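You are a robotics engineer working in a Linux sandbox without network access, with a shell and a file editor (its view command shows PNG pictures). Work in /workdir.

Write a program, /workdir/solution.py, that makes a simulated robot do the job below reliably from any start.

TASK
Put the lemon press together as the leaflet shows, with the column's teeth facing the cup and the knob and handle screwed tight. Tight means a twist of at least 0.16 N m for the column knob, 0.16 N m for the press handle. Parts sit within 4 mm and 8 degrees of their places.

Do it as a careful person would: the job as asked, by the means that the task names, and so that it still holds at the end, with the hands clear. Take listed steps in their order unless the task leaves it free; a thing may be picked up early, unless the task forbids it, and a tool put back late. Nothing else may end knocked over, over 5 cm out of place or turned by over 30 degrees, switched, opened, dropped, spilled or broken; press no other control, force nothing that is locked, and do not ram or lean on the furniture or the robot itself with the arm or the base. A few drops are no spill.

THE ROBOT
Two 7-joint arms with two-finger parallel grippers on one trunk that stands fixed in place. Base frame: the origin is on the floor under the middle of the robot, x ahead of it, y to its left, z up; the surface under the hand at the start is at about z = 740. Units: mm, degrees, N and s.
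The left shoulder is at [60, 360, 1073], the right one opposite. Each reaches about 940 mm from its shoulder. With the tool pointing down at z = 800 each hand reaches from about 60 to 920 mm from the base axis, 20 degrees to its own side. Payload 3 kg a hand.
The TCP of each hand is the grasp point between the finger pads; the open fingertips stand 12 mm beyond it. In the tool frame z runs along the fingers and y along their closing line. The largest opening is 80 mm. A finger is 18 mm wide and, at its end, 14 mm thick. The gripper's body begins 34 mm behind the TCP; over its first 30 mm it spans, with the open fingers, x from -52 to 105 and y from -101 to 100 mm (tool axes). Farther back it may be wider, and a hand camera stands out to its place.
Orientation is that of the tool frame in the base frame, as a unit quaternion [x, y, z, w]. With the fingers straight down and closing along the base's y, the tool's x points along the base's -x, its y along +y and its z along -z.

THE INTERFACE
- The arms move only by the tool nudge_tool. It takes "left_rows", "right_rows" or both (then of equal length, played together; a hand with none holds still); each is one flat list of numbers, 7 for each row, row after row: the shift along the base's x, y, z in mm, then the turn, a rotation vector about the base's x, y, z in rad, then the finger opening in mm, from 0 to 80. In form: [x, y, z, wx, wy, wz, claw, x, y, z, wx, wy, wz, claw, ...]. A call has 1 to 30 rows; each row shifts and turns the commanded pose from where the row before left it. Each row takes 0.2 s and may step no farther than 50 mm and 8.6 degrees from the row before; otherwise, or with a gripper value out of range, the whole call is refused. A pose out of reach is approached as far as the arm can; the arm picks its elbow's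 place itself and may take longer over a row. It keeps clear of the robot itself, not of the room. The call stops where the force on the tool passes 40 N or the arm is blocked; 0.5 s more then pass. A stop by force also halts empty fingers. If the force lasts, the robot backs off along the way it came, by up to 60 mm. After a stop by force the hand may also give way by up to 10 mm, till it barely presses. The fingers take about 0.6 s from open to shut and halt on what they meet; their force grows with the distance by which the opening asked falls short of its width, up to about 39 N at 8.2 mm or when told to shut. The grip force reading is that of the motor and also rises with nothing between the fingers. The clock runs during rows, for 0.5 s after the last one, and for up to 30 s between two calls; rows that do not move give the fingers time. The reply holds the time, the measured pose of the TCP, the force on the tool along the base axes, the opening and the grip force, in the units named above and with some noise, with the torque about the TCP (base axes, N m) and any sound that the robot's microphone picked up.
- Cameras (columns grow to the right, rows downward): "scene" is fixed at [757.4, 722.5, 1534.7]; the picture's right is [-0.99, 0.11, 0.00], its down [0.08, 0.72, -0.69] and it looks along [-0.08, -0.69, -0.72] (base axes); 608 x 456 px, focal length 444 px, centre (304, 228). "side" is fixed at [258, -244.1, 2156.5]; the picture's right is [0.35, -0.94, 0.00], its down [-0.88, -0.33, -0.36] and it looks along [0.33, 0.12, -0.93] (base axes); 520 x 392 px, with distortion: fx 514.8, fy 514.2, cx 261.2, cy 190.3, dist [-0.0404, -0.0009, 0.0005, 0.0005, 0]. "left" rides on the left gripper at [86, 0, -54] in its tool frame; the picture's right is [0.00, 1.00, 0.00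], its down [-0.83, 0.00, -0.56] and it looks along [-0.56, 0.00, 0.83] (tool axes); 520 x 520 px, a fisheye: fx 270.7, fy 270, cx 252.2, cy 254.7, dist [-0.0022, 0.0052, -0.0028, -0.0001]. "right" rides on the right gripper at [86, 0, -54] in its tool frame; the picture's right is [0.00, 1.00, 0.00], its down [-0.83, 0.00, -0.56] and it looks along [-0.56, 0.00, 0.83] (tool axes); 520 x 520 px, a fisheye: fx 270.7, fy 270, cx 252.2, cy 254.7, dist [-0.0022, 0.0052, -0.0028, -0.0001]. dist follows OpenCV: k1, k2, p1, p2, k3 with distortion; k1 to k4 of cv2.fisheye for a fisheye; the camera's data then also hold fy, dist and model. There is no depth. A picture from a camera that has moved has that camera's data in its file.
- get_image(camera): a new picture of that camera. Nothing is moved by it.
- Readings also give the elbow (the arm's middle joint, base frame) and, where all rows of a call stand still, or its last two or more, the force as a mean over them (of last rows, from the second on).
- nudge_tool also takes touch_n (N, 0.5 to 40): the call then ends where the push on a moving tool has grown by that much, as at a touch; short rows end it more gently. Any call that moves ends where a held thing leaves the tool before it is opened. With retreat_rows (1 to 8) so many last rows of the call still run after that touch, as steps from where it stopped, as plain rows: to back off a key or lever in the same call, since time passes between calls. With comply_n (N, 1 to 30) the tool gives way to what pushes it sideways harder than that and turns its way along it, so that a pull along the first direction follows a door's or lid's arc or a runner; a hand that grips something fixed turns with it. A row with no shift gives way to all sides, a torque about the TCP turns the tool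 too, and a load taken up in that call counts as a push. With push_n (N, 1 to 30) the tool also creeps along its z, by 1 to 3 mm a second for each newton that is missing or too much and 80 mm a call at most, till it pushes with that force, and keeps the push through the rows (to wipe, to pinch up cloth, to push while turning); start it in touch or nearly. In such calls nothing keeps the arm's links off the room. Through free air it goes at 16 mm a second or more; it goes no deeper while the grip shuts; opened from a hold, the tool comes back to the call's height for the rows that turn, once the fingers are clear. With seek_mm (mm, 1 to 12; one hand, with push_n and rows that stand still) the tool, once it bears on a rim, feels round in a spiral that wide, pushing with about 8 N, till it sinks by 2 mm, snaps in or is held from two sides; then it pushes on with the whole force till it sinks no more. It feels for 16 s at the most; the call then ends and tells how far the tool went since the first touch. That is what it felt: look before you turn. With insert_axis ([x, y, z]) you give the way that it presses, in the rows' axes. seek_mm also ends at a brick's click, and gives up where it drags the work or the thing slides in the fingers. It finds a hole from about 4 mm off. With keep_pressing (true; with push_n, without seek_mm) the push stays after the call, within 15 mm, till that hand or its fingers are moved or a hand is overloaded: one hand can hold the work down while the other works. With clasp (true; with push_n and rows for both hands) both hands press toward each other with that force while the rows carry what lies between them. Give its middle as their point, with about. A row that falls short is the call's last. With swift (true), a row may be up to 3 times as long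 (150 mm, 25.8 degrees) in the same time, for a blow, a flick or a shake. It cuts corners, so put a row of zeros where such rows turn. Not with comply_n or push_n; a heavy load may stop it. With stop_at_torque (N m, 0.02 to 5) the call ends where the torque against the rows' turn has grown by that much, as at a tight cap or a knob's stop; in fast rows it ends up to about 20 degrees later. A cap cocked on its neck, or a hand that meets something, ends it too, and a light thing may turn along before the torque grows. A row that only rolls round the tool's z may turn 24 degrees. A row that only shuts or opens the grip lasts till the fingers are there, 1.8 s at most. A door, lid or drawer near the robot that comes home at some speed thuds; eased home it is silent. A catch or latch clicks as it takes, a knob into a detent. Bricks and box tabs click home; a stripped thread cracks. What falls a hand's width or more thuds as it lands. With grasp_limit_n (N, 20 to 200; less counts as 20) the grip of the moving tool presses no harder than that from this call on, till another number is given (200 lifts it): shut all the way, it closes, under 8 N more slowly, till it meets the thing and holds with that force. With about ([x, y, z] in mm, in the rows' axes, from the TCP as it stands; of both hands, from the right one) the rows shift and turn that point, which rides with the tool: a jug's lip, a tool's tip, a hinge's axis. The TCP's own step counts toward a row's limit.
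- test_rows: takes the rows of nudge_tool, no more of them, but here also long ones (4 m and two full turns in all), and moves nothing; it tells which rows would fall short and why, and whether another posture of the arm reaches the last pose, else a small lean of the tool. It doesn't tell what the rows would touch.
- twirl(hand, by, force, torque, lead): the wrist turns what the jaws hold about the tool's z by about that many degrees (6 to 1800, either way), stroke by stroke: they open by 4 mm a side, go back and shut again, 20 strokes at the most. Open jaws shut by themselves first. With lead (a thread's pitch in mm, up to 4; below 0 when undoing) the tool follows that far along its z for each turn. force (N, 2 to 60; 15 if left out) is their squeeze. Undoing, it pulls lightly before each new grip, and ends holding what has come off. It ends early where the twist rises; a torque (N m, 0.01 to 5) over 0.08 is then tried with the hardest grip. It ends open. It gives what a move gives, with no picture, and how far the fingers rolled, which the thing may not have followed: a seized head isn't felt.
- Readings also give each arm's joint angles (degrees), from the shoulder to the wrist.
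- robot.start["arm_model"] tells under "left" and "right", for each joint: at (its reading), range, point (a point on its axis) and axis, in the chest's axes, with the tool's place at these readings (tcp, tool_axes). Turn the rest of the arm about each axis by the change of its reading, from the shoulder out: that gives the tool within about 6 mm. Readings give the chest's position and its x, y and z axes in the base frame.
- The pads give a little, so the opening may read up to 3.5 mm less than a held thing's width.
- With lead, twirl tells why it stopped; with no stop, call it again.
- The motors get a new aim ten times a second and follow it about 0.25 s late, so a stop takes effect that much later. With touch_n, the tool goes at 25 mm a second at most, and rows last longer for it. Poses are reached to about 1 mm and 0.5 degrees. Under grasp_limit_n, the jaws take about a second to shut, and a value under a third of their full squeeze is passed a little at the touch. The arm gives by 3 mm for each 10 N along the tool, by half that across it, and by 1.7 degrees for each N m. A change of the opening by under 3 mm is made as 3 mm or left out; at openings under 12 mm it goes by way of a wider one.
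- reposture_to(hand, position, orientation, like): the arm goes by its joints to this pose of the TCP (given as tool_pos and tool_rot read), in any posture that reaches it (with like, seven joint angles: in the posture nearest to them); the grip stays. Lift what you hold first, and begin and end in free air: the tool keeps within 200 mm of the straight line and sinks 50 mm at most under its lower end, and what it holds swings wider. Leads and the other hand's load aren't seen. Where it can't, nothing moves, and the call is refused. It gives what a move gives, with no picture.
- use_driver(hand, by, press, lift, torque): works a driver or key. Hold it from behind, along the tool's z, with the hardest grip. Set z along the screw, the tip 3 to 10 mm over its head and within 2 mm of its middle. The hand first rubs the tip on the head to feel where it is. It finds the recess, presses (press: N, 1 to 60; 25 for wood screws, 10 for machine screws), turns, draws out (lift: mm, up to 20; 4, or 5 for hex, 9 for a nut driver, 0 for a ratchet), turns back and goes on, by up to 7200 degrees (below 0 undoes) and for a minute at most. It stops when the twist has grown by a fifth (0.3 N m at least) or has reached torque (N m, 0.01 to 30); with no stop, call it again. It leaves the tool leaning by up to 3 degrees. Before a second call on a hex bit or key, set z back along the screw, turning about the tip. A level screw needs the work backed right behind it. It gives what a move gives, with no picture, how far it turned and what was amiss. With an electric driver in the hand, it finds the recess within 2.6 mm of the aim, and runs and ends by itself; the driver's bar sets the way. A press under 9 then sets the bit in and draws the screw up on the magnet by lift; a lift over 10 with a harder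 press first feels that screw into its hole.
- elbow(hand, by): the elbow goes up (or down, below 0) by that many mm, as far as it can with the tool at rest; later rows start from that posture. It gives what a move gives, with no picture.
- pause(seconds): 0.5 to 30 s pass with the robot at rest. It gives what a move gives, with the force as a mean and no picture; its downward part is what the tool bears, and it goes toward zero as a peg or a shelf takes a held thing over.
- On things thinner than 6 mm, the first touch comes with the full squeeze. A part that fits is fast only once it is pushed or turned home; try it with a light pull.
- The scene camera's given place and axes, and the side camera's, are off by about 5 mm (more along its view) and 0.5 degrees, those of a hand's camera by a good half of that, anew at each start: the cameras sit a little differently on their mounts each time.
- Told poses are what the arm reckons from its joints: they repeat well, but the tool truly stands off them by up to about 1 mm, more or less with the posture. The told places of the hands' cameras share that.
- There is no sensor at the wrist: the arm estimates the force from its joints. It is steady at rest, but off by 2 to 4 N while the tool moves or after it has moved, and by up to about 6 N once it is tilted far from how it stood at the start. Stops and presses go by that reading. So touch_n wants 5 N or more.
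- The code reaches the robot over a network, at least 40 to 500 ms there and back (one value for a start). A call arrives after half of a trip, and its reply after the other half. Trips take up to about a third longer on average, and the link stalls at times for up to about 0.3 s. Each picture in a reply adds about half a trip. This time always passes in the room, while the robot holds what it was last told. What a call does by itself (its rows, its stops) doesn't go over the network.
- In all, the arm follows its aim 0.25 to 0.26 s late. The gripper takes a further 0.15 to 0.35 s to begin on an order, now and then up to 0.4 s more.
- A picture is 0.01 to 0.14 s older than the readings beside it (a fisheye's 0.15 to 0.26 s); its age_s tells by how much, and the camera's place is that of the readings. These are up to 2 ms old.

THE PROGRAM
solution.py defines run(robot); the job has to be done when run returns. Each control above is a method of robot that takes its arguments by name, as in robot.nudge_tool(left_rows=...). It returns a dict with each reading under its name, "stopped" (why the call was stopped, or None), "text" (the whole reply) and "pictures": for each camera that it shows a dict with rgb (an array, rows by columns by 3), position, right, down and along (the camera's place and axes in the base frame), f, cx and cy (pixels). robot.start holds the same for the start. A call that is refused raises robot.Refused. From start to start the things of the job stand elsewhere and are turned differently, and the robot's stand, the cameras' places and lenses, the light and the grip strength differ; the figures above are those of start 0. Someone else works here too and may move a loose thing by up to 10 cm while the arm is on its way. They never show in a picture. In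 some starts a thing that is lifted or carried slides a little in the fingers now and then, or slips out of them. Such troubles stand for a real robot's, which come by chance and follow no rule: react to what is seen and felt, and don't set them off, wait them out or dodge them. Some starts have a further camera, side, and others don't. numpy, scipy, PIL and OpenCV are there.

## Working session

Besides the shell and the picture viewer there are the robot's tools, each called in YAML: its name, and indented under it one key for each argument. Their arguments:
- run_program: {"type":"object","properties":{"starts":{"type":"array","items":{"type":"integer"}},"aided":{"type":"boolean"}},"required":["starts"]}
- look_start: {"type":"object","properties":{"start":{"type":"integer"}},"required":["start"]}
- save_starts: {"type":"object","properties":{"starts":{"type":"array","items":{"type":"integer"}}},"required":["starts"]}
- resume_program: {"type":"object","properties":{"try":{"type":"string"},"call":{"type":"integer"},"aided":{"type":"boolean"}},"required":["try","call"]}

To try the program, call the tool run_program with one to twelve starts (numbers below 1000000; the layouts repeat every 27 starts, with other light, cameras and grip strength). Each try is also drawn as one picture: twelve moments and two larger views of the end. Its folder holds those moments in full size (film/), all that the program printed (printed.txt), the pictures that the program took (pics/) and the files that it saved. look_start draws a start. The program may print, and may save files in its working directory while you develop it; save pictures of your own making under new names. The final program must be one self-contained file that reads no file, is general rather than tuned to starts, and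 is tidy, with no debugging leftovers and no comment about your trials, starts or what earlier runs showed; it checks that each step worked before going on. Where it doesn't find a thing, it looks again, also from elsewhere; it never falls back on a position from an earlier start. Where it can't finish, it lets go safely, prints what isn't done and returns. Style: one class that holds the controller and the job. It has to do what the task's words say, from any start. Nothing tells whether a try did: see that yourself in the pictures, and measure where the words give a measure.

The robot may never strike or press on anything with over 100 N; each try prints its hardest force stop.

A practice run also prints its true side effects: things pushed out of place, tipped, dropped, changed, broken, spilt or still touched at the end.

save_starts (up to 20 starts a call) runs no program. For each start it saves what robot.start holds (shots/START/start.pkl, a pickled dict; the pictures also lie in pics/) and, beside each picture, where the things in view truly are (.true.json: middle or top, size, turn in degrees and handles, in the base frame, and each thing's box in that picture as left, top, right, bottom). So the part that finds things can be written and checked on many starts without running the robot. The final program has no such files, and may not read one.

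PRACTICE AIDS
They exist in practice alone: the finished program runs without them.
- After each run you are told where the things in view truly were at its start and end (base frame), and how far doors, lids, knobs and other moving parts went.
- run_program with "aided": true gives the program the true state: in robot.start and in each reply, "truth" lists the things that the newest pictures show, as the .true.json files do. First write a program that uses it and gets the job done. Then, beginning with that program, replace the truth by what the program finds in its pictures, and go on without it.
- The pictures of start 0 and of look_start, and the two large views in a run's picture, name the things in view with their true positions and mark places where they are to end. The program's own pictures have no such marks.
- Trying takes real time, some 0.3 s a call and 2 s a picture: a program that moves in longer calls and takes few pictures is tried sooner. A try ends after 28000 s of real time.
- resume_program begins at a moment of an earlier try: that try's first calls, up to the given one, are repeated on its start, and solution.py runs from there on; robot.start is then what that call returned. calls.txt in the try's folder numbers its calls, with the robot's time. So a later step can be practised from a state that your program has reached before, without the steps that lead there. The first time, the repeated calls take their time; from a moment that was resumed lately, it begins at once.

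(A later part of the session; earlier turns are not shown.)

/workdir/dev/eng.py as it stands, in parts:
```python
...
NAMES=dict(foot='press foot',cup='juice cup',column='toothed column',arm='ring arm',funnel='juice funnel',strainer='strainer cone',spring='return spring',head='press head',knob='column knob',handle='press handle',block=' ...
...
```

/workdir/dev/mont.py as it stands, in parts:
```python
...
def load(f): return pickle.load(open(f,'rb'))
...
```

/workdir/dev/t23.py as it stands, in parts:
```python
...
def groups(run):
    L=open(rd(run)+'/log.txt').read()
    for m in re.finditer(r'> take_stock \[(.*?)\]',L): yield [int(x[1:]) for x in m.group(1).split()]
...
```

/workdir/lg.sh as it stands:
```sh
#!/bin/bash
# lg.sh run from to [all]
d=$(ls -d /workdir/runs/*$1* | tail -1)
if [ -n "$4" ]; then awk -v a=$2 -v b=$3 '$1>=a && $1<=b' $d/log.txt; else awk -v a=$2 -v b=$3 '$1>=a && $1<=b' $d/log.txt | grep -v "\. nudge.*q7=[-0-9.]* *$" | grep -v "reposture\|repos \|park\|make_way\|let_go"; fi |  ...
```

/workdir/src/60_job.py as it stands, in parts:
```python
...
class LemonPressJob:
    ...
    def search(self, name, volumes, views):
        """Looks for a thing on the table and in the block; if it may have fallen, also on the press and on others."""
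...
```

```bash
cd /workdir; W=260 ./lg.sh 051_start123 760 800 all | grep -v "fit m"; echo; W=260 ./lg.sh 051_start130 105 140 | grep -v "fit m"
```

```text
 760 1498.5 > park right
 761 1500.6 . nudge r (696.4,-67.9,1121.1 y102.8 t0.3) g80.1/0 F[-1.5, -2.0, -0.1] T[0.24, 0.01, 0.04] q7=-72.4 
 762 1503.6 . repos r (419.6,-340.8,1089.5 y-0.3 t0.3) g80.1/0 F[-2.5, -1.0, -1.7] T[0.05, -0.19, 0.06] q7=4.3 {'position': [420.0, -340.0, 1090.0], 'like': [13.6, -3.5, 4.8, 123.2, 0.5, 60.5, 18.2], 'orientation': [0.0, 1.0, 0.0, 0.0]} 
 762 1503.6 < park = None 
 762 1503.6 locate leaflet [v749 v760 v752 v756] [6 0.30 0.01 4] 18 = 0.70 (982.3,-183.1,740.4 y-90.4 t0.0) ERR(-0.9,-3.1,0.4 y-0) truetilt 0 z740.0
 762 1503.6 locate foot [v754 v760 v756 v738] [6 0.30 0.01 4] 18 = 0.59 (702.3,68.0,740.8 y-40.6 t0.2) ERR(-0.9,-1.2,0.6 y-1) truetilt 0 z740.0
 762 1503.6 locate block [v736 v734 v754 v732] [6 0.30 0.01 4] 18 = 0.88 (804.2,329.5,739.8 y-89.9 t0.0) ERR(-0.8,-0.5,-0.2 y0) truetilt 0 z740.0
 762 1503.6 find_in_block handle [v732 v734 v736 v738 v744 v746 v749 v752] = m0.21 s0.57(804.3,368.0,775.9 y90.1 t7.9) 
 762 1503.6 find_on_press handle [v754 v760 v756 v738] = m0.30 s0.16(732.7,40.9,932.9 y-40.3 t2.2) 
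 762 1503.6 locate handle [v760 v749 v746 v744] [2 0.30 0.01 2] 4 = 0.69 (726.7,-243.4,749.9 y88.7 t88.7) ERR(-0.2,-1.0,2.8 y-88) truetilt 90 z736.0
 762 1503.6 search handle [arr arr] [v732 v734 v736 v738 v744 v746 v749 v752] = None (726.7,-243.4,749.9 y88.7 t88.7) ERR(-0.2,-1.0,2.8 y-88) truetilt 90 z736.0 cpu10
 762 1503.6 > take_stock [v754 v760 v756 v738]
 762 1503.6 find_on_press funnel [v754 v760 v756 v738] = m0.68 s0.30(657.4,16.4,810.6 y-39.9 t2.2) 
 762 1503.6 find_on_press strainer [v754 v760 v756 v738] = m0.66 s0.41(656.8,15.1,848.6 y-39.9 t2.2) cpu18
 762 1503.6 < take_stock = None cup column arm spring head knob funnel strainer cpu20
 762 1503.6 < survey = None cpu40
 762 1503.6 hindrances handle = [] 
 762 1503.6 feasible [] = None 
 763 1503.6 feasible [<handle right cost 9.9 goal(730.0,-250.0,740.0 y60.0 t0.0) hold(-3.7,0.0,80.1 y180.0 t96.0)> = <handle right cost 9.9 goal(730.0,-250.0,740.0 y60.0 t0.0) hold(-3.7,0.0,80.1 y180.0 t96.0)> 
 763 1503.6 next_plan = <handle right cost 9.9 goal(730.0,-250.0,740.0 y60.0 t0.0) hold(-3.7,0.0,80.1 y180.0 t96.0)> cpu3
 763 1503.6 > carry_out <handle right cost 9.9 goal(730.0,-250.0,740.0 y60.0 t0.0) hold(-3.7,0.0,80.1 y180.0 t96.0)>
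 763 1503.6 > grasp <handle right cost 9.9 goal(730.0,-250.0,740.0 y60.0 t0.0) hold(-3.7,0.0,80.1 y180.0 t96.0)>
 764 1535.0 . nudge r (458.7,-317.8,1055.1 y-11.4 t1.0) g47.0/0 F[-0.8, -0.5, -0.6] T[-0.04, 0.03, -0.04] q7=16.7 
 765 1536.5 . nudge r (517.3,-284.7,1002.4 y-29.0 t2.4) g47.0/0 F[-2.1, -1.0, -1.6] T[0.16, -0.31, 0.02] q7=36.1 
 766 1538.2 . nudge r (594.8,-239.6,933.2 y-51.5 t4.1) g47.0/0 F[-2.7, -0.3, 0.2] T[-0.16, -0.38, 0.05] q7=61.4 
 767 1540.1 . nudge r (691.8,-184.3,846.7 y-80.0 t6.4) g47.0/0 F[-1.0, -1.2, 0.3] T[-0.03, -0.03, -0.06] q7=89.6 
 768 1541.5 . nudge r (730.0,-162.3,812.9 y-91.7 t7.3) g47.0/0 F[-1.2, -1.5, -1.1] T[0.2, -0.09, 0.03] q7=100.5 
 769 1541.5 > watch v769
 769 1541.5 < watch = None 
 770 1543.0 . nudge r (729.9,-163.8,811.5 y-92.2 t7.5) g47.0/0 F[-0.9, -0.4, -0.3] T[0.15, 0.0, -0.11] q7=100.4 
 771 1543.0 locate handle [v771] [4 0.30 0.30 3] 20 = 0.76 (725.8,-243.3,752.4 y87.8 t89.5) ERR(-0.2,-0.8,4.3 y-89) truetilt 90 z736.0
 772 1544.8 . nudge r (729.6,-163.2,786.3 y-92.7 t6.6) g47.0/0 F[-2.4, 0.7, -0.2] T[-0.16, -0.23, 0.13] q7=101.4 
 773 1545.8 . nudge r (730.1,-162.9,786.8 y-93.2 t6.6) g47.0/0 F[-2.9, 1.3, -0.9] T[-0.19, -0.23, 0.03] q7=101.8 
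 774 1548.1 . nudge r (730.6,-164.0,757.0 y-93.2 t6.1) g47.0/0 F[-2.6, -1.1, 0.1] T[0.07, -0.2, 0.13] q7=101.7 {'touch_n': 8} 
 775 1549.2 . nudge r (730.1,-163.0,757.1 y-93.2 t6.5) g47.0/0 F[-2.2, -1.4, 0.4] T[0.11, -0.17, 0.08] q7=101.4 
 776 1551.0 . nudge r (730.0,-163.0,756.9 y-93.2 t6.5) g24.9/23 F[-2.1, -1.3, 0.1] T[0.1, -0.16, 0.08] q7=101.4 
 776 1551.0 < grasp = None 
 776 1551.0 > lift <handle right cost 9.9 goal(730.0,-250.0,740.0 y60.0 t0.0) hold(-3.7,0.0,80.1 y180.0 t96.0)>
 777 1552.7 . nudge r (729.7,-162.9,778.5 y-93.2 t6.6) g24.9/23 F[-0.6, -0.7, -1.9] T[0.01, -0.06, -0.17] q7=101.6 
 778 1552.7 locate_held [v778] = None inhand [-80.2 0.2 -5. ] world(725.5,-243.1,774.4 y88.0 t89.7) ERR(-0.5,-0.7,4.1 y-89) truetilt 90 z758.0
 778 1552.7 < lift = None 
 778 1552.7 > lower <handle right cost 9.9 goal(730.0,-250.0,740.0 y60.0 t0.0) hold(-3.7,0.0,80.1 y180.0 t96.0)>
 779 1554.3 . nudge r (729.5,-163.2,814.9 y-93.2 t6.7) g24.9/23 F[-0.4, -0.7, -1.5] T[0.13, -0.11, 0.03] q7=101.9 
 780 1557.8 . nudge r (729.5,-207.6,866.2 y-107.4 t52.5) g24.9/23 F[-3.4, -2.9, -0.6] T[0.19, -0.52, -0.03] q7=58.9 STOP row 10 (right hand): the arm was blocked (forearm on something outside); the commanded pose is now the measured one 
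 781 1559.5 . pause r (729.4,-207.7,866.5 y-107.4 t52.5) g24.9/22 F[-3.4, -2.6, -0.1] T[0.14, -0.46, -0.01] q7=59.0 {'seconds': 1} 
 781 1559.5 !! the right hand was held up on its way
 782 1559.5 feasible [<handle right cost 8.9 goal(730.0,-250.0,740.0 y60.0 t0.0) hold(-3.6,0.0,80.3 y180.0 t96.1)> = <handle right cost 8.9 goal(730.0,-250.0,740.0 y60.0 t0.0) hold(-3.6,0.0,80.3 y180.0 t96.1)> 
 782 1559.5 next_plan = <handle right cost 8.9 goal(730.0,-250.0,740.0 y60.0 t0.0) hold(-3.6,0.0,80.3 y180.0 t96.1)> 
 782 1559.5 > carry_out <handle right cost 8.9 goal(730.0,-250.0,740.0 y60.0 t0.0) hold(-3.6,0.0,80.3 y180.0 t96.1)>
 782 1559.5 > lower <handle right cost 8.9 goal(730.0,-250.0,740.0 y60.0 t0.0) hold(-3.6,0.0,80.3 y180.0 t96.1)>
 783 1563.8 . elbow r (729.5,-207.4,866.3 y-107.4 t52.5) g24.9/23 F[-3.0, -2.6, -0.3] T[0.15, -0.52, 0.01] q7=56.1 {'by': 60} 
 784 1564.8 . nudge r (729.4,-212.7,869.1 y-108.6 t57.2) g24.9/23 F[-3.0, -0.7, 0.2] T[-0.09, -0.39, 0.0] q7=51.2 
 785 1566.1 . elbow r (729.2,-212.6,869.2 y-108.6 t57.2) g24.9/23 F[-3.3, -0.7, 0.8] T[-0.16, -0.38, -0.05] q7=49.4 {'by': 60} 
 786 1567.5 . nudge r (729.2,-227.9,877.0 y-113.1 t71.8) g24.9/23 F[-2.1, -1.6, -0.4] T[0.07, -0.28, 0.06] q7=38.0 
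 787 1568.5 . elbow r (729.3,-227.8,877.1 y-113.1 t71.7) g24.9/23 F[-2.1, -1.6, -0.4] T[0.07, -0.29, 0.06] q7=38.0 {'by': 60} 
 788 1569.6 . nudge r (728.6,-232.9,878.5 y-114.6 t76.9) g24.9/23 F[-1.4, -1.1, -0.6] T[0.2, -0.29, 0.23] q7=33.8 
 789 1570.5 . elbow r (728.5,-232.8,878.4 y-114.8 t76.9) g24.9/23 F[-1.4, -1.2, -0.6] T[0.19, -0.28, 0.22] q7=33.8 {'by': 60} 
 790 1571.6 . nudge r (728.5,-238.0,879.2 y-116.2 t81.5) g24.9/23 F[-1.2, -1.0, 0.5] T[-0.21, -0.38, 0.19] q7=31.0 
 791 1572.7 . elbow r (728.7,-238.0,879.6 y-116.2 t81.5) g24.9/23 F[-1.1, -1.2, 0.2] T[-0.16, -0.37, 0.22] q7=31.1 {'by': 60} 
 792 1573.6 . nudge r (728.4,-237.1,880.3 y-115.9 t82.2) g24.9/23 F[-0.9, -2.2, 1.1] T[-0.25, -0.38, 0.29] q7=30.5 STOP row 2 (right hand): the arm was blocked (forearm on something outside); the commanded pose is now the measured one 
 793 1575.2 . pause r (728.4,-237.1,880.3 y-115.9 t82.2) g24.9/23 F[-0.8, -2.2, 1.2] T[-0.26, -0.36, 0.3] q7=30.5 {'seconds': 1} 
 793 1575.2 !! the right hand was held up on its way
 794 1575.2 feasible [<handle right cost 11.8 goal(730.0,-250.0,740.0 y60.0 t0.0) hold(-3.6,0.0,80.3 y180.0 t96.1)> = <handle right cost 11.8 goal(730.0,-250.0,740.0 y60.0 t0.0) hold(-3.6,0.0,80.3 y180.0 t96.1)> 
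 794 1575.2 next_plan = <handle right cost 11.8 goal(730.0,-250.0,740.0 y60.0 t0.0) hold(-3.6,0.0,80.3 y180.0 t96.1)> 
 794 1575.2 > carry_out <handle right cost 11.8 goal(730.0,-250.0,740.0 y60.0 t0.0) hold(-3.6,0.0,80.3 y180.0 t96.1)>
 794 1575.2 > lower <handle right cost 11.8 goal(730.0,-250.0,740.0 y60.0 t0.0) hold(-3.6,0.0,80.3 y180.0 t96.1)>
 795 1579.2 . elbow r (728.4,-237.1,880.3 y-115.9 t82.2) g24.9/23 F[-0.9, -2.1, 1.1] T[-0.24, -0.37, 0.29] q7=30.5 {'by': 60} 
 796 1580.2 . nudge r (728.0,-233.4,882.8 y-115.7 t83.4) g24.9/23 F[-2.0, -4.0, -0.2] T[-0.11, -0.48, 0.35] q7=29.5 STOP row 2 (right hand): the arm was blocked (forearm on something outside); the commanded pose is now the measured one 
 797 1581.9 . pause r (728.0,-233.4,882.8 y-115.8 t83.4) g24.9/23 F[-1.8, -4.2, 0.0] T[-0.12, -0.48, 0.37] q7=29.6 {'seconds': 1} 
 797 1581.9 !! the right hand was held up on its way
 798 1581.9 feasible [<handle right cost 14.8 goal(730.0,-250.0,740.0 y60.0 t0.0) hold(-3.6,0.0,80.3 y180.0 t96.1)> = <handle right cost 14.8 goal(730.0,-250.0,740.0 y60.0 t0.0) hold(-3.6,0.0,80.3 y180.0 t96.1)> 
 798 1581.9 next_plan = <handle right cost 14.8 goal(730.0,-250.0,740.0 y60.0 t0.0) hold(-3.6,0.0,80.3 y180.0 t96.1)> 
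 798 1581.9 > carry_out <handle right cost 14.8 goal(730.0,-250.0,740.0 y60.0 t0.0) hold(-3.6,0.0,80.3 y180.0 t96.1)>
 798 1581.9 > lower <handle right cost 14.8 goal(730.0,-250.0,740.0 y60.0 t0.0) hold(-3.6,0.0,80.3 y180.0 t96.1)>
 799 1585.6 . elbow r (728.0,-233.4,882.8 y-115.8 t83.4) g24.9/23 F[-1.8, -4.2, 0.0] T[-0.12, -0.5, 0.37] q7=29.6 {'by': 60} 
 800 1587.3 . nudge r (728.2,-232.8,885.0 y-115.4 t84.1) g24.9/23 F[-3.4, -2.8, 0.3] T[-0.14, -0.4, 0.1] q7=29.4 STOP row 2 (right hand): the arm was blocked (forearm on something outside); the commanded pose is now the measured one 

 108 189.7 locate handle [v104 v106] [1.50 1.50 2 2] 16 = 0.74 (704.7,400.6,740.7 y-90.1 t0.3) ERR(-0.4,0.3,0.7 y-0) truetilt 0 z740.0
 108 189.7 < carry_out = None 
 108 189.7 hindrances cup = [] 
 109 189.7 feasible [<cup left cost 3.9 goal(632.0,55.6,752.9 y-9.9 t0.4) hold(0.0,0.0,40.0 y-165.0 t24.0)> = <cup left cost 3.9 goal(632.0,55.6,752.9 y-9.9 t0.4) hold(0.0,0.0,40.0 y-165.0 t24.0)> 
 109 189.7 next_plan = <cup left cost 3.9 goal(632.0,55.6,752.9 y-9.9 t0.4) hold(0.0,0.0,40.0 y-165.0 t24.0)> 
 109 189.7 > carry_out <cup left cost 3.9 goal(632.0,55.6,752.9 y-9.9 t0.4) hold(0.0,0.0,40.0 y-165.0 t24.0)>
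 109 189.7 > grasp <cup left cost 3.9 goal(632.0,55.6,752.9 y-9.9 t0.4) hold(0.0,0.0,40.0 y-165.0 t24.0)>
 111 197.1 > watch v111
 111 197.1 !! the cup is not where it was
 113 203.5 > survey 0
 136 240.1 locate leaflet [v131 v134 v128 v126] [6 0.30 0.01 4] 18 = 0.77 (979.6,-205.1,740.1 y-90.6 t0.0) ERR(-0.6,-2.1,0.1 y0) truetilt 0 z740.0
 136 240.1 locate foot [v121 v134 v119 v115] [6 0.30 0.01 4] 18 = 0.72 (699.6,43.1,740.5 y-99.7 t0.4) ERR(-1.6,-0.5,0.1 y0) truetilt 0 z740.0
 136 240.1 locate block [v119 v117 v115 v121] [6 0.30 0.01 4] 18 = 0.84 (801.2,357.9,739.4 y-98.5 t0.0) ERR(-2.8,-0.1,-0.6 y0) truetilt 0 z740.0
 136 240.1 locate arm [v115 v121 v119 v117] [6 0.30 0.01 4] 18 = 0.81 (593.4,260.3,740.3 y94.7 t0.0) ERR(-2.7,0.3,0.3 y-0) truetilt 0 z740.0
 136 240.1 locate head [v134 v131 v121 v126] [6 0.30 0.01 4] 18 = 0.70 (733.7,-101.5,739.5 y-86.3 t0.0) ERR(-1.3,-0.4,-0.5 y-0) truetilt 0 z740.0
 136 240.1 locate strainer [v131 v134 v128 v126] [6 0.30 0.01 4] 18 = 0.82 (818.7,-194.1,740.3 y-0.0 t0.0) ERR(-1.3,-1.1,0.3 y-100) truetilt 0 z740.0
 136 240.1 locate funnel [v128 v131 v126 v134] [6 0.30 0.01 4] 18 = 0.73 (705.6,-338.0,740.0 y140.0 t0.5) ERR(-2.3,-0.7,-0.1 y-1) truetilt 0 z740.0
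 136 240.1 locate cup [v119 v117 v115 v121] [6 0.30 0.01 4] 18 = 0.28 (915.7,386.4,740.0 y-0.0 t0.0) ERR(-65.3,-55.7,-0.0 y27) truetilt 0 z740.0
 136 240.1 locate column [v117 v119 v115 v121] [6 0.30 0.01 4] 18 = 0.77 (703.1,476.2,740.1 y1.2 t0.4) ERR(-2.6,-0.4,0.0 y1) truetilt 0 z740.0
 136 240.1 locate handle [v117 v119 v115 v121] [6 0.30 0.01 4] 18 = 0.75 (702.8,400.1,740.6 y-90.1 t0.3) ERR(-2.3,-0.2,0.5 y-0) truetilt 0 z740.0
 136 240.1 locate spring [v119 v121 v115 v134] [6 0.30 0.01 4] 18 = 0.67 (761.3,198.1,739.9 y0.0 t0.0) ERR(-1.7,0.1,1.4 y127) truetilt 0 z740.0
 136 240.1 locate knob [v126 v128 v131 v134] [6 0.30 0.01 4] 18 = 0.90 (627.2,-223.5,740.2 y0.0 t0.0) ERR(-1.8,-0.5,0.2 y-138) truetilt 0 z740.0
 136 240.1 find_on_press cup [v121 v134 v119 v115] = m0.32 s0.71(632.2,56.7,754.0 y-99.7 t2.7) 
 136 240.1 locate cup [v119 v117 v115 v121] [2 0.30 0.01 2] 4 = 0.76 (977.3,441.7,739.8 y0.0 t0.0) ERR(-3.6,-0.4,-0.2 y27) truetilt 0 z740.0
 136 240.1 search cup [arr arr] [v115 v117 v119 v121 v126 v128 v131 v134] = None (977.3,441.7,739.8 y0.0 t0.0) ERR(-3.6,-0.4,-0.2 y27) truetilt 0 z740.0 cpu7
 136 240.1 > take_stock [v121 v134 v119 v115]
 136 240.1 < take_stock = None 
 136 240.1 < survey = None cpu18
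 136 240.1 hindrances cup = [] 
 136 240.1 feasible [] = None 
 136 240.1 feasible [] = None 
 136 240.1 next_plan = None cpu4
 136 240.1 > survey 1
```

```bash
cd /workdir; W=230 ./lg.sh 051_start131 48 320 | grep -v "fit m" | grep "cup\|!!" | head -80; cat dev/rp.py dev/t16.py
```

```text
 48 110.8 feasible [<cup left cost 0.0 goal(684.5,-21.5,752.7 y-41.4 t0.0) hold(0.0,0.0,40.0 y-105.0 t0.0)> = <cup left cost 0.0 goal(684.5,-21.5,752.7 y-41.4 t0.0) hold(0.0,0.0,40.0 y-105.0 t0.0)> 
 48 110.8 next_plan = <cup left cost 0.0 goal(684.5,-21.5,752.7 y-41.4 t0.0) hold(0.0,0.0,40.0 y-105.0 t0.0)> 
 48 110.8 > carry_out <cup left cost 0.0 goal(684.5,-21.5,752.7 y-41.4 t0.0) hold(0.0,0.0,40.0 y-105.0 t0.0)>
 48 110.8 > grasp <cup left cost 0.0 goal(684.5,-21.5,752.7 y-41.4 t0.0) hold(0.0,0.0,40.0 y-105.0 t0.0)>
 51 125.4 locate cup [v51] [4 0.30 0.30 3] 20 = 0.62 (694.3,510.5,740.0 y0.0 t0.1) ERR(0.3,0.3,-0.1 y76) truetilt 0 z740.0
 56 132.9 > lift <cup left cost 0.0 goal(684.5,-21.5,752.7 y-41.4 t0.0) hold(0.0,0.0,40.0 y-105.0 t0.0)>
 58 134.5 > lower <cup left cost 0.0 goal(684.5,-21.5,752.7 y-41.4 t0.0) hold(0.0,0.0,40.0 y-105.0 t0.0)>
 65 144.7 !! the cup slipped out of the fingers
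 87 182.9 find_on_press cup [v85 v75 v83 v73] = m0.36 s0.77(684.2,-20.7,756.2 y-86.3 t2.1) 
 87 182.9 locate cup [v71 v73 v69 v75] [2 0.30 0.01 2] 4 = 0.75 (682.3,380.7,740.1 y0.0 t0.0) ERR(-0.7,-0.4,0.1 y94) truetilt 0 z740.0
 87 182.9 search cup [arr arr] [v69 v71 v73 v75 v79 v81 v83 v85] = None (682.3,380.7,740.1 y0.0 t0.0) ERR(-0.7,-0.4,0.1 y94) truetilt 0 z740.0 cpu8
 87 182.9 hindrances cup = [] 
 88 182.9 feasible [<cup left cost 0.0 goal(684.3,-21.6,752.7 y-26.3 t0.0) hold(-0.0,-0.0,40.0 y0.0 t0.0)> = <cup left cost 0.0 goal(684.3,-21.6,752.7 y-26.3 t0.0) hold(-0.0,-0.0,40.0 y0.0 t0.0)> 
 88 182.9 next_plan = <cup left cost 0.0 goal(684.3,-21.6,752.7 y-26.3 t0.0) hold(-0.0,-0.0,40.0 y0.0 t0.0)> 
 88 182.9 > carry_out <cup left cost 0.0 goal(684.3,-21.6,752.7 y-26.3 t0.0) hold(-0.0,-0.0,40.0 y0.0 t0.0)>
 88 182.9 > grasp <cup left cost 0.0 goal(684.3,-21.6,752.7 y-26.3 t0.0) hold(-0.0,-0.0,40.0 y0.0 t0.0)>
 91 197.3 locate cup [v91] [4 0.30 0.30 3] 20 = 0.67 (682.4,380.7,740.0 y0.0 t0.3) ERR(-0.5,-0.3,-0.1 y94) truetilt 0 z740.0
 95 204.5 > lift <cup left cost 0.0 goal(684.3,-21.6,752.7 y-26.3 t0.0) hold(-0.0,-0.0,40.0 y0.0 t0.0)>
 97 206.1 > lower <cup left cost 0.0 goal(684.3,-21.6,752.7 y-26.3 t0.0) hold(-0.0,-0.0,40.0 y0.0 t0.0)>
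 104 217.8 !! the cup slipped out of the fingers
 126 256.7 find_on_press cup [v124 v114 v122 v112] = m0.37 s0.65(684.8,-22.5,750.8 y-86.4 t1.8) 
 126 256.7 locate cup [v112 v114 v124 v108] [2 0.30 0.01 2] 4 = 0.46 (935.5,196.9,779.8 y0.0 t9.2) ERR(594.4,-114.8,775.7 y172) truetilt 0 z0.0
 126 256.7 search cup [arr arr] [v108 v110 v112 v114 v118 v120 v122 v124] = None (935.5,196.9,779.8 y0.0 t9.2) ERR(594.4,-114.8,775.7 y172) truetilt 0 z0.0 cpu30
 187 372.9 hindrances cup = [] 
 188 372.9 feasible [<cup left cost 4.1 goal(684.6,-21.5,752.5 y18.6 t0.0) hold(-0.0,-0.0,40.0 y-15.0 t36.0)> = <cup left cost 4.1 goal(684.6,-21.5,752.5 y18.6 t0.0) hold(-0.0,-0.0,40.0 y-15.0 t36.0)> 
 188 372.9 next_plan = <cup left cost 4.1 goal(684.6,-21.5,752.5 y18.6 t0.0) hold(-0.0,-0.0,40.0 y-15.0 t36.0)> 
 188 372.9 > carry_out <cup left cost 4.1 goal(684.6,-21.5,752.5 y18.6 t0.0) hold(-0.0,-0.0,40.0 y-15.0 t36.0)>
 188 372.9 > grasp <cup left cost 4.1 goal(684.6,-21.5,752.5 y18.6 t0.0) hold(-0.0,-0.0,40.0 y-15.0 t36.0)>
 191 378.8 locate cup [v191] [4 0.30 0.30 3] 20 = 0.45 (928.1,194.6,778.6 y0.0 t9.1) ERR(587.1,-117.1,774.5 y172) truetilt 0 z0.0
 196 388.1 !! the fingers missed the cup
 218 427.4 find_on_press cup [v216 v206 v214 v204] = m0.37 s0.75(683.2,-22.4,754.8 y-86.2 t0.9) 
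 218 427.4 search cup [arr arr] [v200 v202 v204 v206 v210 v212 v214 v216] = None cpu31
 238 490.8 find_on_press cup [v236 v234 v226 v230] = m0.37 s0.69(684.2,-22.1,752.2 y-86.4 t2.6) 
 238 490.8 locate cup [v224 v226 v236 v220] [2 0.30 0.01 2] 4 = 0.52 (895.9,210.0,801.1 y109.7 t88.5) ERR(550.4,-77.4,774.4 y-78) truetilt 0 z0.0
 238 490.8 search cup [arr arr] [v220 v222 v224 v226 v230 v232 v234 v236] = None (895.9,210.0,801.1 y109.7 t88.5) ERR(550.4,-77.4,774.4 y-78) truetilt 0 z0.0 cpu31
 238 490.8 hindrances cup = [column] 
 269 557.5 hindrances cup = [] 
 270 557.5 feasible [<cup left cost 6.1 goal(684.6,-21.0,752.7 y18.6 t0.0) hold(0.0,-0.0,40.0 y180.0 t60.0)> = <cup left cost 6.1 goal(684.6,-21.0,752.7 y18.6 t0.0) hold(0.0,-0.0,40.0 y180.0 t60.0)> 
 270 557.5 next_plan = <cup left cost 6.1 goal(684.6,-21.0,752.7 y18.6 t0.0) hold(0.0,-0.0,40.0 y180.0 t60.0)> 
 270 557.5 > carry_out <cup left cost 6.1 goal(684.6,-21.0,752.7 y18.6 t0.0) hold(0.0,-0.0,40.0 y180.0 t60.0)>
 270 557.5 > grasp <cup left cost 6.1 goal(684.6,-21.0,752.7 y18.6 t0.0) hold(0.0,-0.0,40.0 y180.0 t60.0)>
 273 563.4 locate cup [v273] [4 0.30 0.30 3] 20 = 0.34 (895.9,210.0,801.1 y109.7 t88.5) ERR(550.4,-77.4,774.4 y-78) truetilt 0 z0.0
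 273 563.4 !! the cup is not where it was
 295 603.2 find_on_press cup [v293 v283 v291 v281] = m0.37 s0.74(682.6,-22.6,756.1 y-86.3 t2.9) 
 295 603.2 search cup [arr arr] [v277 v279 v281 v283 v287 v289 v291 v293] = None cpu32
 315 666.6 find_on_press cup [v313 v311 v303 v307] = m0.34 s0.60(685.5,-21.8,750.1 y-86.4 t2.0) 
 315 666.6 locate cup [v301 v303 v313 v297] [2 0.30 0.01 2] 4 = 0.53 (896.1,210.1,801.5 y109.8 t88.6) ERR(550.5,-77.3,774.8 y-78) truetilt 0 z0.0
 315 666.6 search cup [arr arr] [v297 v299 v301 v303 v307 v309 v311 v313] = None (896.1,210.1,801.5 y109.8 t88.6) ERR(550.5,-77.3,774.8 y-78) truetilt 0 z0.0 cpu33
 315 666.6 hindrances cup = [] 
 316 666.6 feasible [<cup left cost 9.1 goal(684.4,-21.4,752.5 y33.6 t0.0) hold(0.0,0.0,40.0 y180.0 t60.0)> = <cup left cost 9.1 goal(684.4,-21.4,752.5 y33.6 t0.0) hold(0.0,0.0,40.0 y180.0 t60.0)> 
 316 666.6 next_plan = <cup left cost 9.1 goal(684.4,-21.4,752.5 y33.6 t0.0) hold(0.0,0.0,40.0 y180.0 t60.0)> 
 316 666.6 > carry_out <cup left cost 9.1 goal(684.4,-21.4,752.5 y33.6 t0.0) hold(0.0,0.0,40.0 y180.0 t60.0)>
 316 666.6 > grasp <cup left cost 9.1 goal(684.4,-21.4,752.5 y33.6 t0.0) hold(0.0,0.0,40.0 y180.0 t60.0)>
 319 701.1 locate cup [v319] [4 0.30 0.30 3] 20 = 0.34 (896.1,210.1,801.5 y109.8 t88.6) ERR(550.5,-77.3,774.8 y-78) truetilt 0 z0.0
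 319 701.1 !! the cup is not where it was
from eng import *
import time
np.set_printoptions(suppress=True,precision=2,linewidth=200)
def rd(run): return sorted(glob.glob(f'/workdir/runs/*{run}'))[-1]
def RV(run,n):
    d=load(f'{rd(run)}/v{n:04d}.pkl'); v=Record(**d['view']); v.rgb=v.rgb.astype(np.float32); v.id=f'{run[-7:]},{n}'; v.state=d; v.truth=d['truth']; return v
def JOB(v):
    J=LemonPressJob(Record(start={})); d=v.state; J.poses=dict(d['poses']); J.held=d['held']; J.mounts=d['mounts']; J.riders=d['riders']; J.fitted=J.riders['foot']; J.table=d['table']; J.site=d['site']; return J
def show(v,name,pose=None,S=500,pad=15):
    J=JOB(v)
    if pose is None: pose=v.tool@J.held.pose if J.held and J.held.name==name else J.poses[name]
    return overlay(v,[(placed(SHAPES[name],pose),J.blockers(v,name))],S,pad)
if __name__=='__main__':
    ims=[]
    for a in sys.argv[2:]:
        run,n,name=a.split(','); v=RV(run,int(n))
        ims.append(lab(cv2.resize(v.rgb[:,:,::-1].astype(np.uint8),(500,500)),v.id) if name=='raw' else show(v,name))
    mont(ims,int(sys.argv[1]),'/workdir/v.png')
from rp import *
import sys
def views(run,ids): return [RV(run,n) for n in ids]
def JOB2(v):
    J=JOB(v); d=v.state; J.tries=d['tries']; J.tightened=d['tightened']; J.gaps=d['gaps']; J.failures=[Record(name='',hand='')]; J.reaches=lambda *a:True; return J
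def desc(pl): return pl and f"{pl.name} {pl.hand} cost {pl.cost:.1f} pick lean{lean_of(pl.pick):.0f} put lean{lean_of(pl.goal@pl.hold):.0f} goal {pl.goal[:3,3].round()} t{tilt_of(pl.goal):.0f} base {pl.base}"
if __name__=='__main__':
    run,name=sys.argv[1:3]; V=views(run,list(map(int,sys.argv[3:]))); J=JOB2(V[-1]); J.poses.pop(name,None)
    vol=tone_volume(V[:8]),tone_volume(V[:8],J.table); om=J.measure; log=[]; J.measure=lambda *a:(log.append(om(*a)),log[-1])[1]
    t0=time.time(); J.search(name,vol,V); print(f'{time.time()-t0:.0f}s',V[-1].truth[NAMES[name]])
    for r in sorted(log,key=lambda r:-r.match)[:6]: print(f'{r.match:.2f}',apply(r.pose,CLOUDS[name]).mean(0).round(),r.pose[:3,2].round(2))
    if name in J.poses:
        mont([overlay(v,[(placed(SHAPES[name],J.poses[name]),J.blockers(v,name))],350) for v in nearest(V,J.poses[name])],4,'/workdir/v.png')
        t0=time.time(); print(desc(J.next_plan()),f'{time.time()-t0:.0f}s')
```

```bash
cd /workdir; W=200 ./lg.sh 051_start131 56 66 all | grep -v "fit m"; W=200 ./lg.sh 051_start131 95 105 all | grep -v "fit m"; for a in "236 245" "283 293" "329 339"; do echo; W=200 ./lg.sh 051_start121 $a all | grep -v "fit m"; done; grep "search arm" runs/051_start121/log.txt | cut -c1-200
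```

```text
 56 132.9 . nudge l (694.2,510.2,779.8 y-104.9 t0.5) g54.5/26 F[0.9, 0.4, -0.1] T[0.0, 0.03, -0.15] q7=-119.5 
 56 132.9 < grasp = None 
 56 132.9 > lift <cup left cost 0.0 goal(684.5,-21.5,752.7 y-41.4 t0.0) hold(0.0,0.0,40.0 y-105.0 t0.0)>
 57 134.5 . nudge l (694.2,510.1,801.9 y-104.9 t0.5) g54.5/25 F[0.4, 0.1, -3.0] T[-0.07, 0.14, -0.16] q7=-119.3 
 58 134.5 locate_held [v58] = None inhand [ 0.2 -0.6 38.6] world(693.9,510.6,763.3 y0.0 t0.3) ERR(0.0,0.4,1.1 y76) truetilt 0 z762.0
 58 134.5 < lift = None 
 58 134.5 > lower <cup left cost 0.0 goal(684.5,-21.5,752.7 y-41.4 t0.0) hold(0.0,0.0,40.0 y-105.0 t0.0)>
 59 136.1 . nudge l (694.5,510.4,837.8 y-104.9 t0.5) g54.5/26 F[1.2, 0.3, -1.2] T[0.04, 0.2, -0.27] q7=-119.1 
 60 138.3 . nudge l (681.9,346.9,837.7 y-118.6 t0.3) g30.4/0 F[0.1, 0.5, -1.0] T[-0.09, 0.04, -0.11] q7=-115.9 STOP row 9 (left hand): the held thing left the tool; the commanded pose is now the measu
 61 139.9 . pause l (681.9,346.8,837.6 y-118.6 t0.3) g0.0/20 F[-0.4, 1.6, -0.4] T[-0.19, -0.09, -0.16] q7=-115.9 {'seconds': 1} 
 61 139.9 > let_go 
 62 140.7 . nudge l (681.9,346.8,837.7 y-118.6 t0.3) g0.0/20 F[-0.4, 1.6, -0.3] T[-0.2, -0.07, -0.15] q7=-115.9 
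 63 141.5 . nudge l (681.9,346.8,837.7 y-118.6 t0.3) g0.0/20 F[-0.4, 1.7, -0.3] T[-0.21, -0.09, -0.18] q7=-115.9 
 64 142.9 . nudge l (681.9,346.8,837.7 y-118.6 t0.3) g63.8/0 F[-0.4, 1.7, -0.2] T[-0.21, -0.09, -0.18] q7=-115.9 
 65 144.7 . nudge l (681.8,346.8,883.1 y-118.6 t0.3) g63.8/0 F[0.5, 0.4, -2.1] T[-0.06, 0.1, -0.2] q7=-116.0 
 65 144.7 < let_go = None 
 65 144.7 !! the cup slipped out of the fingers
 65 144.7 > park left
 66 146.3 . nudge l (681.1,347.3,1030.2 y-118.6 t0.3) g63.8/0 F[0.1, -0.1, -1.2] T[0.12, 0.04, -0.19] q7=-116.6 
 95 204.5 . nudge l (682.7,380.9,779.9 y-0.1 t0.3) g55.3/26 F[0.3, 1.1, 1.5] T[-0.09, 0.05, -0.02] q7=-1.3 
 95 204.5 < grasp = None 
 95 204.5 > lift <cup left cost 0.0 goal(684.3,-21.6,752.7 y-26.3 t0.0) hold(-0.0,-0.0,40.0 y0.0 t0.0)>
 96 206.1 . nudge l (682.5,380.9,802.3 y-0.1 t0.4) g55.3/26 F[0.5, -0.5, -2.5] T[0.12, 0.18, -0.08] q7=-1.3 
 97 206.1 locate_held [v97] = None inhand [-0.2 -0.1 38.6] world(682.4,380.7,763.7 y-0.0 t0.3) ERR(-0.4,-0.3,1.5 y94) truetilt 0 z762.0
 97 206.1 < lift = None 
 97 206.1 > lower <cup left cost 0.0 goal(684.3,-21.6,752.7 y-26.3 t0.0) hold(-0.0,-0.0,40.0 y0.0 t0.0)>
 98 207.7 . nudge l (683.1,380.6,837.1 y-0.1 t0.4) g55.3/26 F[0.0, 0.2, -1.2] T[-0.24, 0.11, -0.05] q7=-1.4 
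 99 211.4 . nudge l (669.0,87.5,836.9 y-17.1 t0.2) g0.0/0 F[0.7, 0.4, -0.3] T[-0.05, 0.22, -0.15] q7=11.3 STOP row 16 (left hand): the held thing left the tool; the commanded pose is now the measured 
 100 213.0 . pause l (669.0,87.6,836.8 y-17.1 t0.3) g0.0/21 F[0.0, 1.2, -0.7] T[0.02, 0.15, -0.04] q7=11.3 {'seconds': 1} 
 100 213.0 > let_go 
 101 213.8 . nudge l (669.0,87.6,836.9 y-17.1 t0.3) g0.0/20 F[0.1, 1.2, -0.7] T[0.03, 0.17, -0.07] q7=11.3 heard: thud, thud
 102 214.6 . nudge l (669.0,87.6,836.9 y-17.1 t0.3) g0.0/20 F[0.0, 1.2, -0.6] T[0.05, 0.14, -0.05] q7=11.3 
 103 216.0 . nudge l (669.0,87.6,836.9 y-17.1 t0.3) g63.8/0 F[0.0, 1.2, -0.7] T[0.03, 0.15, -0.05] q7=11.3 
 104 217.8 . nudge l (668.8,87.7,882.3 y-17.1 t0.2) g63.8/0 F[0.2, 0.7, -2.4] T[-0.03, 0.03, -0.13] q7=10.8 
 104 217.8 < let_go = None 
 104 217.8 !! the cup slipped out of the fingers
 104 217.8 > park left
 105 219.4 . nudge l (668.5,87.9,1030.2 y-17.1 t0.2) g63.8/0 F[-0.1, 0.1, -1.6] T[0.15, -0.04, -0.16] q7=9.5 

 236 417.2 . nudge l (597.1,180.1,776.3 y-81.5 t0.1) g10.3/23 F[1.6, -0.8, -5.6] T[-0.08, 0.45, -0.07] q7=-56.6 
 237 417.2 locate_held [v237] = None inhand [56.3 77.4 24.9] world(665.2,247.2,751.2 y-23.7 t9.0) ERR(0.7,-0.2,2.1 y0) truetilt 9 z746.0
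 237 417.2 < lift = None 
 237 417.2 > lower <arm left cost 0.9 goal(703.0,20.7,835.1 y-100.4 t0.3) hold(-35.5,-90.5,14.0 y-60.0 t0.0)>
 238 419.1 . nudge l (597.3,179.2,826.8 y-81.5 t0.1) g10.3/23 F[0.6, -0.6, -6.7] T[-0.06, 0.23, -0.12] q7=-57.3 
 239 420.2 . nudge l (598.3,167.3,824.7 y-96.7 t1.8) g0.0/18 F[1.4, 0.8, -2.1] T[-0.12, 0.34, -0.07] q7=-67.3 STOP row 3 (left hand): the held thing left the tool; the commanded pose is now the measur
 240 421.8 . pause l (598.3,167.3,824.6 y-96.6 t1.9) g0.0/18 F[1.3, 1.1, -2.2] T[-0.16, 0.3, -0.06] q7=-67.3 {'seconds': 1} 
 240 421.8 > let_go 
 241 422.6 . nudge l (598.3,167.3,824.6 y-96.6 t1.9) g0.0/18 F[1.0, 0.8, -2.3] T[-0.14, 0.27, -0.06] q7=-67.3 
 242 423.4 . nudge l (598.3,167.3,824.6 y-96.6 t1.9) g0.0/18 F[1.2, 0.9, -2.0] T[-0.14, 0.29, -0.06] q7=-67.3 
 243 424.6 . nudge l (598.3,167.3,824.6 y-96.6 t1.9) g19.0/0 F[1.3, 1.1, -2.1] T[-0.16, 0.3, -0.06] q7=-67.3 
 244 426.4 . nudge l (598.2,166.8,870.1 y-96.7 t1.9) g19.0/0 F[-1.5, 1.5, -3.4] T[-0.21, -0.13, 0.0] q7=-68.9 
 244 426.4 < let_go = None 
 244 426.4 !! the arm slipped out of the fingers
 244 426.4 > park left
 245 428.2 . nudge l (597.8,167.4,1039.5 y-96.7 t1.9) g19.0/0 F[-0.8, -0.1, -1.4] T[-0.03, -0.05, -0.13] q7=-74.1 

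 283 517.8 . nudge r (596.4,185.6,753.5 y72.2 t0.5) g10.6/23 F[1.6, -0.1, -0.1] T[0.03, 0.23, 0.17] q7=-19.8 
 283 517.8 < grasp = None 
 283 517.8 > lift <arm right cost 0.7 goal(703.4,20.2,834.9 y-100.1 t0.3) hold(-39.6,-80.6,14.0 y105.0 t0.0)>
 284 519.5 . nudge r (596.6,185.1,775.4 y72.0 t0.1) g10.6/23 F[2.0, -0.7, -2.6] T[0.13, 0.38, -0.03] q7=-19.8 
 285 519.5 locate_held [v285] = None inhand [-66.3 -59.9 26.5] world(674.0,229.7,748.9 y-33.2 t8.2) ERR(2.1,-0.2,1.2 y1) truetilt 9 z745.0
 285 519.5 < lift = None 
 285 519.5 > lower <arm right cost 0.7 goal(703.4,20.2,834.9 y-100.1 t0.3) hold(-39.6,-80.6,14.0 y105.0 t0.0)>
 286 521.2 . nudge r (596.5,185.1,828.4 y72.0 t0.1) g10.6/23 F[2.4, -0.9, -2.9] T[0.04, 0.51, -0.02] q7=-19.9 
 287 522.9 . nudge r (608.6,131.4,908.4 y49.4 t2.9) g0.0/16 F[1.4, -0.1, 0.9] T[0.07, 0.24, 0.05] q7=-1.9 STOP row 5 (right hand): the held thing left the tool; the commanded pose is now the measured 
 288 524.5 . pause r (608.6,131.5,908.4 y49.4 t2.9) g0.0/16 F[1.2, -0.1, 1.0] T[0.01, 0.19, 0.07] q7=-2.0 {'seconds': 1} 
 288 524.5 > let_go 
 289 525.2 . nudge r (608.6,131.5,908.4 y49.4 t2.9) g0.0/16 F[1.3, -0.1, 1.0] T[0.01, 0.2, 0.07] q7=-2.0 
 290 526.0 . nudge r (608.6,131.5,908.4 y49.4 t2.9) g0.0/16 F[1.2, -0.1, 1.0] T[0.0, 0.19, 0.08] q7=-2.0 
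 291 527.0 . nudge r (608.6,131.5,908.4 y49.4 t2.9) g19.0/0 F[1.2, 0.0, 1.0] T[0.0, 0.19, 0.07] q7=-2.0 
 292 528.8 . nudge r (608.1,131.1,953.6 y49.4 t2.9) g19.0/0 F[2.0, -0.9, 0.2] T[0.17, 0.4, -0.12] q7=-2.5 
 292 528.8 < let_go = None 
 292 528.8 !! the arm slipped out of the fingers
 292 528.8 > park right
 293 530.2 . nudge r (608.5,131.3,1039.6 y49.4 t2.9) g19.0/0 F[1.6, -1.3, 0.8] T[0.3, 0.24, 0.05] q7=-3.3 

 329 616.2 . nudge l (571.0,212.8,754.5 y-52.8 t0.1) g10.6/23 F[1.6, 1.4, -0.5] T[-0.25, 0.18, 0.0] q7=-30.9 
 329 616.2 < grasp = None 
 329 616.2 > lift <arm left cost 0.2 goal(703.0,20.2,835.0 y-100.2 t0.3) hold(-39.6,-80.6,14.0 y105.0 t0.0)>
 330 617.8 . nudge l (570.8,213.7,776.6 y-52.8 t0.1) g10.6/23 F[-0.4, -1.2, -5.7] T[0.12, -0.05, -0.06] q7=-31.3 
 331 617.8 locate_held [v331] = None inhand [-64.8 -59.6 26.9] world(562.5,126.0,749.8 y-158.6 t8.8) ERR(-0.2,-0.6,2.9 y0) truetilt 10 z744.0
 331 617.8 < lift = None 
 331 617.8 > lower <arm left cost 0.2 goal(703.0,20.2,835.0 y-100.2 t0.3) hold(-39.6,-80.6,14.0 y105.0 t0.0)>
 332 619.4 . nudge l (570.6,213.4,828.6 y-52.8 t0.7) g9.6/24 F[0.0, 0.9, -2.4] T[-0.12, 0.04, -0.04] q7=-33.4 
 333 621.7 . nudge l (605.6,108.3,953.5 y-20.4 t5.2) g0.0/18 F[-2.8, 0.5, -1.7] T[-0.14, -0.28, -0.02] q7=5.0 STOP row 9 (left hand): the held thing left the tool; the commanded pose is now the measur
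 334 623.2 . pause l (605.5,108.2,953.5 y-20.6 t5.2) g0.0/18 F[-1.4, -0.7, -0.4] T[0.0, -0.12, 0.01] q7=4.8 {'seconds': 1} 
 334 623.2 > let_go 
 335 624.0 . nudge l (605.5,108.2,953.6 y-20.6 t5.2) g0.0/18 F[-1.8, -0.7, -0.4] T[0.0, -0.15, 0.02] q7=4.8 
 336 624.8 . nudge l (605.6,108.2,953.6 y-20.6 t5.2) g0.0/17 F[-1.6, -0.8, -0.6] T[0.01, -0.14, 0.02] q7=4.8 
 337 626.0 . nudge l (605.6,108.2,953.6 y-20.6 t5.2) g19.0/0 F[-1.9, -0.8, -0.3] T[0.01, -0.17, 0.01] q7=4.8 
 338 627.8 . nudge l (605.3,108.5,998.7 y-20.6 t5.2) g19.0/0 F[0.3, 0.7, -2.3] T[-0.09, -0.01, -0.06] q7=4.5 
 338 627.8 < let_go = None 
 338 627.8 !! the arm slipped out of the fingers
 338 627.8 > park left
 339 629.0 . nudge l (605.2,108.3,1040.0 y-20.6 t5.2) g19.0/0 F[-0.9, -0.2, -1.8] T[0.07, -0.06, 0.04] q7=4.2 
  22   35.5   search arm [arr arr] [v4 v6 v8 v10 v14 v16 v18 v20] = None (664.1,249.0,740.2 y-18.1 t0.0) ERR(-0.2,-1.7,0.2 y-0) truetilt 0 z740.0 cpu5
 273  474.8   search arm [arr arr] [v248 v250 v252 v254 v258 v260 v262 v264] = None (673.3,231.0,740.8 y-33.3 t0.0) ERR(0.4,-1.0,0.8 y-0) truetilt 0 z740.0 cpu35
 321  576.8   search arm [arr arr] [v296 v298 v300 v302 v306 v308 v310 v312] = None (565.3,122.2,740.5 y-157.6 t0.0) ERR(0.6,-1.4,0.5 y0) truetilt 0 z740.0 cpu37
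 367  674.7   search arm [arr arr] [v342 v344 v346 v348 v352 v354 v356 v358] = None  cpu158
 394  748.3   search arm [arr arr] [v369 v371 v373 v375 v379 v381 v383 v385] = None  cpu141
 421  819.9   search arm [arr arr] [v396 v398 v400 v402 v406 v408 v410 v412] = None  cpu110
```

```bash
cd /workdir/dev; cat > t70.py <<'E'
import glob,re,pickle,sys,os
from rp import *
rows=[]
for d in sorted(glob.glob('/workdir/runs/0[2345]*_start*')):
    if not os.path.exists(d+'/log.txt'): continue
    L=open(d+'/log.txt').read().split('\n')
    ids=sorted(int(p[-8:-4]) for p in glob.glob(d+'/v*.pkl'))
    lastdrill=-99
    for i,l in enumerate(L):
        if 'DRILL' in l: lastdrill=int(l.split()[0])
        m=re.search(r'!! the (\w+) slipped',l)
        if not m: continue
        n=int(l.split()[0]); name=m.group(1)
        drill=n-lastdrill<12
        tool=None
        for k in range(i,max(i-25,0),-1):
            if 'left the tool' in L[k]: tool=L[k]; break
        if tool is None:
            for k in range(i,max(i-25,0),-1):
                if '. nudge' in L[k] and re.search(r' g0\.\d/',L[k]): tool=L[k]
        if tool is None: continue
        p=list(map(float,re.search(r'\(([-\d.]+),([-\d.]+),([-\d.]+) y',tool).groups()))
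        after=[j for j in ids if j>n][:8]
        if not after: continue
        try: t=load(f'{d}/v{after[-1]:04d}.pkl')['truth'].get(NAMES[name])
        except Exception as e: continue
        if not t: continue
        c=t['centre']
        print(d[-12:],'DRILL' if drill else 'nat  ',f'{name:9s}',[round(x) for x in p],'->',[round(x) for x in c],'tilt',t['tilt'],'d',round(np.hypot(c[0]-p[0],c[1]-p[1])),'FLOOR' if c[2]<700 else '')
E
python3 t70.py > slips.txt; grep -c nat slips.txt; grep nat slips.txt | sort -k3,3 | cut -c1-110
```

```text
61
/041_start62 nat   arm       [672, 207, 816] -> [713, 235, 753] tilt 0 d 50 
/041_start67 nat   arm       [715, 26, 974] -> [699, -1, 848] tilt 1 d 32 
/047_start86 nat   arm       [619, 53, 892] -> [604, 9, 761] tilt 12 d 46 
051_start121 nat   arm       [598, 167, 825] -> [646, 191, 753] tilt 0 d 53 
051_start121 nat   arm       [606, 108, 954] -> [309, -49, 8] tilt 172 d 336 FLOOR
051_start121 nat   arm       [609, 131, 908] -> [546, 169, 753] tilt 0 d 73 
/040_start52 nat   column    [681, 374, 960] -> [679, 372, 841] tilt 0 d 3 
/040_start53 nat   column    [654, 449, 974] -> [654, 450, 841] tilt 0 d 1 
/040_start53 nat   column    [708, 394, 837] -> [688, 373, 757] tilt 86 d 29 
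/040_start53 nat   column    [734, 448, 957] -> [707, 391, 756] tilt 86 d 63 
/041_start61 nat   column    [706, 476, 962] -> [812, 521, 753] tilt 93 d 116 
/047_start86 nat   column    [882, 267, 967] -> [883, 268, 847] tilt 0 d 1 
050_start111 nat   column    [713, 145, 975] -> [725, 179, 841] tilt 0 d 36 
051_start127 nat   column    [776, 328, 968] -> [775, 330, 847] tilt 0 d 2 
/031_start38 nat   cup       [654, 26, 928] -> [545, -2, 767] tilt 91 d 113 
/038_start36 nat   cup       [676, 258, 860] -> [668, 209, 774] tilt 22 d 49 
/039_start50 nat   cup       [745, 462, 839] -> [755, 454, 766] tilt 0 d 13 
/043_start82 nat   cup       [633, 115, 837] -> [633, 176, 778] tilt 0 d 61 
/043_start82 nat   cup       [683, 214, 838] -> [637, 317, 773] tilt 74 d 113 
/047_start89 nat   cup       [654, 1, 859] -> [698, -31, 780] tilt 10 d 54 
/049_start97 nat   cup       [827, 406, 839] -> [810, 415, 766] tilt 0 d 19 
/049_start98 nat   cup       [644, 332, 837] -> [597, 422, 768] tilt 89 d 101 
049_start101 nat   cup       [624, 419, 838] -> [634, 359, 768] tilt 89 d 61 
050_start111 nat   cup       [632, 12, 856] -> [633, 13, 778] tilt 0 d 2 
050_start112 nat   cup       [632, 8, 814] -> [638, -16, 783] tilt 0 d 25 
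050_start112 nat   cup       [638, 35, 867] -> [641, 85, 775] tilt 26 d 50 
050_start116 nat   cup       [838, 417, 886] -> [778, 506, 768] tilt 89 d 107 
051_start126 nat   cup       [802, 505, 838] -> [863, 530, 768] tilt 89 d 66 
051_start131 nat   cup       [669, 88, 837] -> [337, 312, 26] tilt 0 d 401 FLOOR
051_start131 nat   cup       [682, 347, 838] -> [683, 381, 766] tilt 0 d 34 
/040_start57 nat   foot      [701, 21, 825] -> [665, 20, 776] tilt 0 d 36 
/041_start66 nat   foot      [659, 13, 825] -> [700, 12, 776] tilt 0 d 41 
/043_start82 nat   foot      [757, 90, 826] -> [730, 95, 776] tilt 0 d 27 
/043_start76 nat   funnel    [668, -187, 846] -> [638, -198, 762] tilt 48 d 31 
/047_start84 nat   funnel    [747, -350, 807] -> [719, -317, 764] tilt 0 d 43 
049_start101 nat   funnel    [649, -286, 846] -> [577, -291, 759] tilt 46 d 72 
049_start101 nat   funnel    [661, -286, 807] -> [693, -295, 764] tilt 0 d 33 
/036_start31 nat   handle    [687, -11, 1037] -> [690, -18, 996] tilt 2 d 8 
/036_start31 nat   handle    [688, -49, 1043] -> [704, -65, 996] tilt 2 d 22 
/040_start53 nat   handle    [627, 277, 879] -> [633, 291, 797] tilt 0 d 15 
/047_start85 nat   handle    [722, 74, 1050] -> [728, 97, 797] tilt 0 d 23 
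/047_start93 nat   handle    [730, 425, 920] -> [730, 426, 797] tilt 0 d 1 
/049_start97 nat   handle    [720, 146, 916] -> [723, 173, 797] tilt 0 d 28 
051_start123 nat   handle    [726, 37, 1042] -> [729, -185, 753] tilt 90 d 222 
/040_start53 nat   head      [678, -57, 960] -> [668, -65, 763] tilt 0 d 13 
/040_start53 nat   head      [727, -180, 800] -> [743, -154, 763] tilt 0 d 30 
049_start101 nat   head      [670, -125, 837] -> [678, -132, 763] tilt 0 d 11 
049_start102 nat   head      [763, -247, 837] -> [767, -233, 763] tilt 0 d 14 
051_start127 nat   head      [758, -94, 845] -> [772, -113, 763] tilt 0 d 23 
/036_start27 nat   knob      [708, -63, 975] -> [703, -65, 952] tilt 1 d 5 
/041_start68 nat   knob      [743, -28, 941] -> [751, -54, 750] tilt 0 d 27 
/047_start87 nat   knob      [775, -156, 815] -> [779, -184, 750] tilt 0 d 29 
049_start102 nat   knob      [641, -262, 814] -> [683, -253, 750] tilt 180 d 43 
/040_start53 nat   spring    [904, 193, 830] -> [902, 202, 758] tilt 0 d 9 
/041_start71 nat   spring    [909, 202, 830] -> [897, 188, 758] tilt 0 d 19 
/047_start85 nat   spring    [752, 162, 854] -> [778, 173, 758] tilt 0 d 28 
/047_start89 nat   spring    [822, 98, 830] -> [822, 99, 758] tilt 0 d 1 
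/047_start93 nat   spring    [780, -150, 795] -> [783, -151, 758] tilt 0 d 3 
/049_start97 nat   spring    [634, 220, 830] -> [623, 248, 758] tilt 0 d 30 
/039_start50 nat   strainer  [749, -184, 848] -> [748, -180, 758] tilt 0 d 4 
051_start126 nat   strainer  [786, -28, 837] -> [767, -53, 758] tilt 0 d 32 
```

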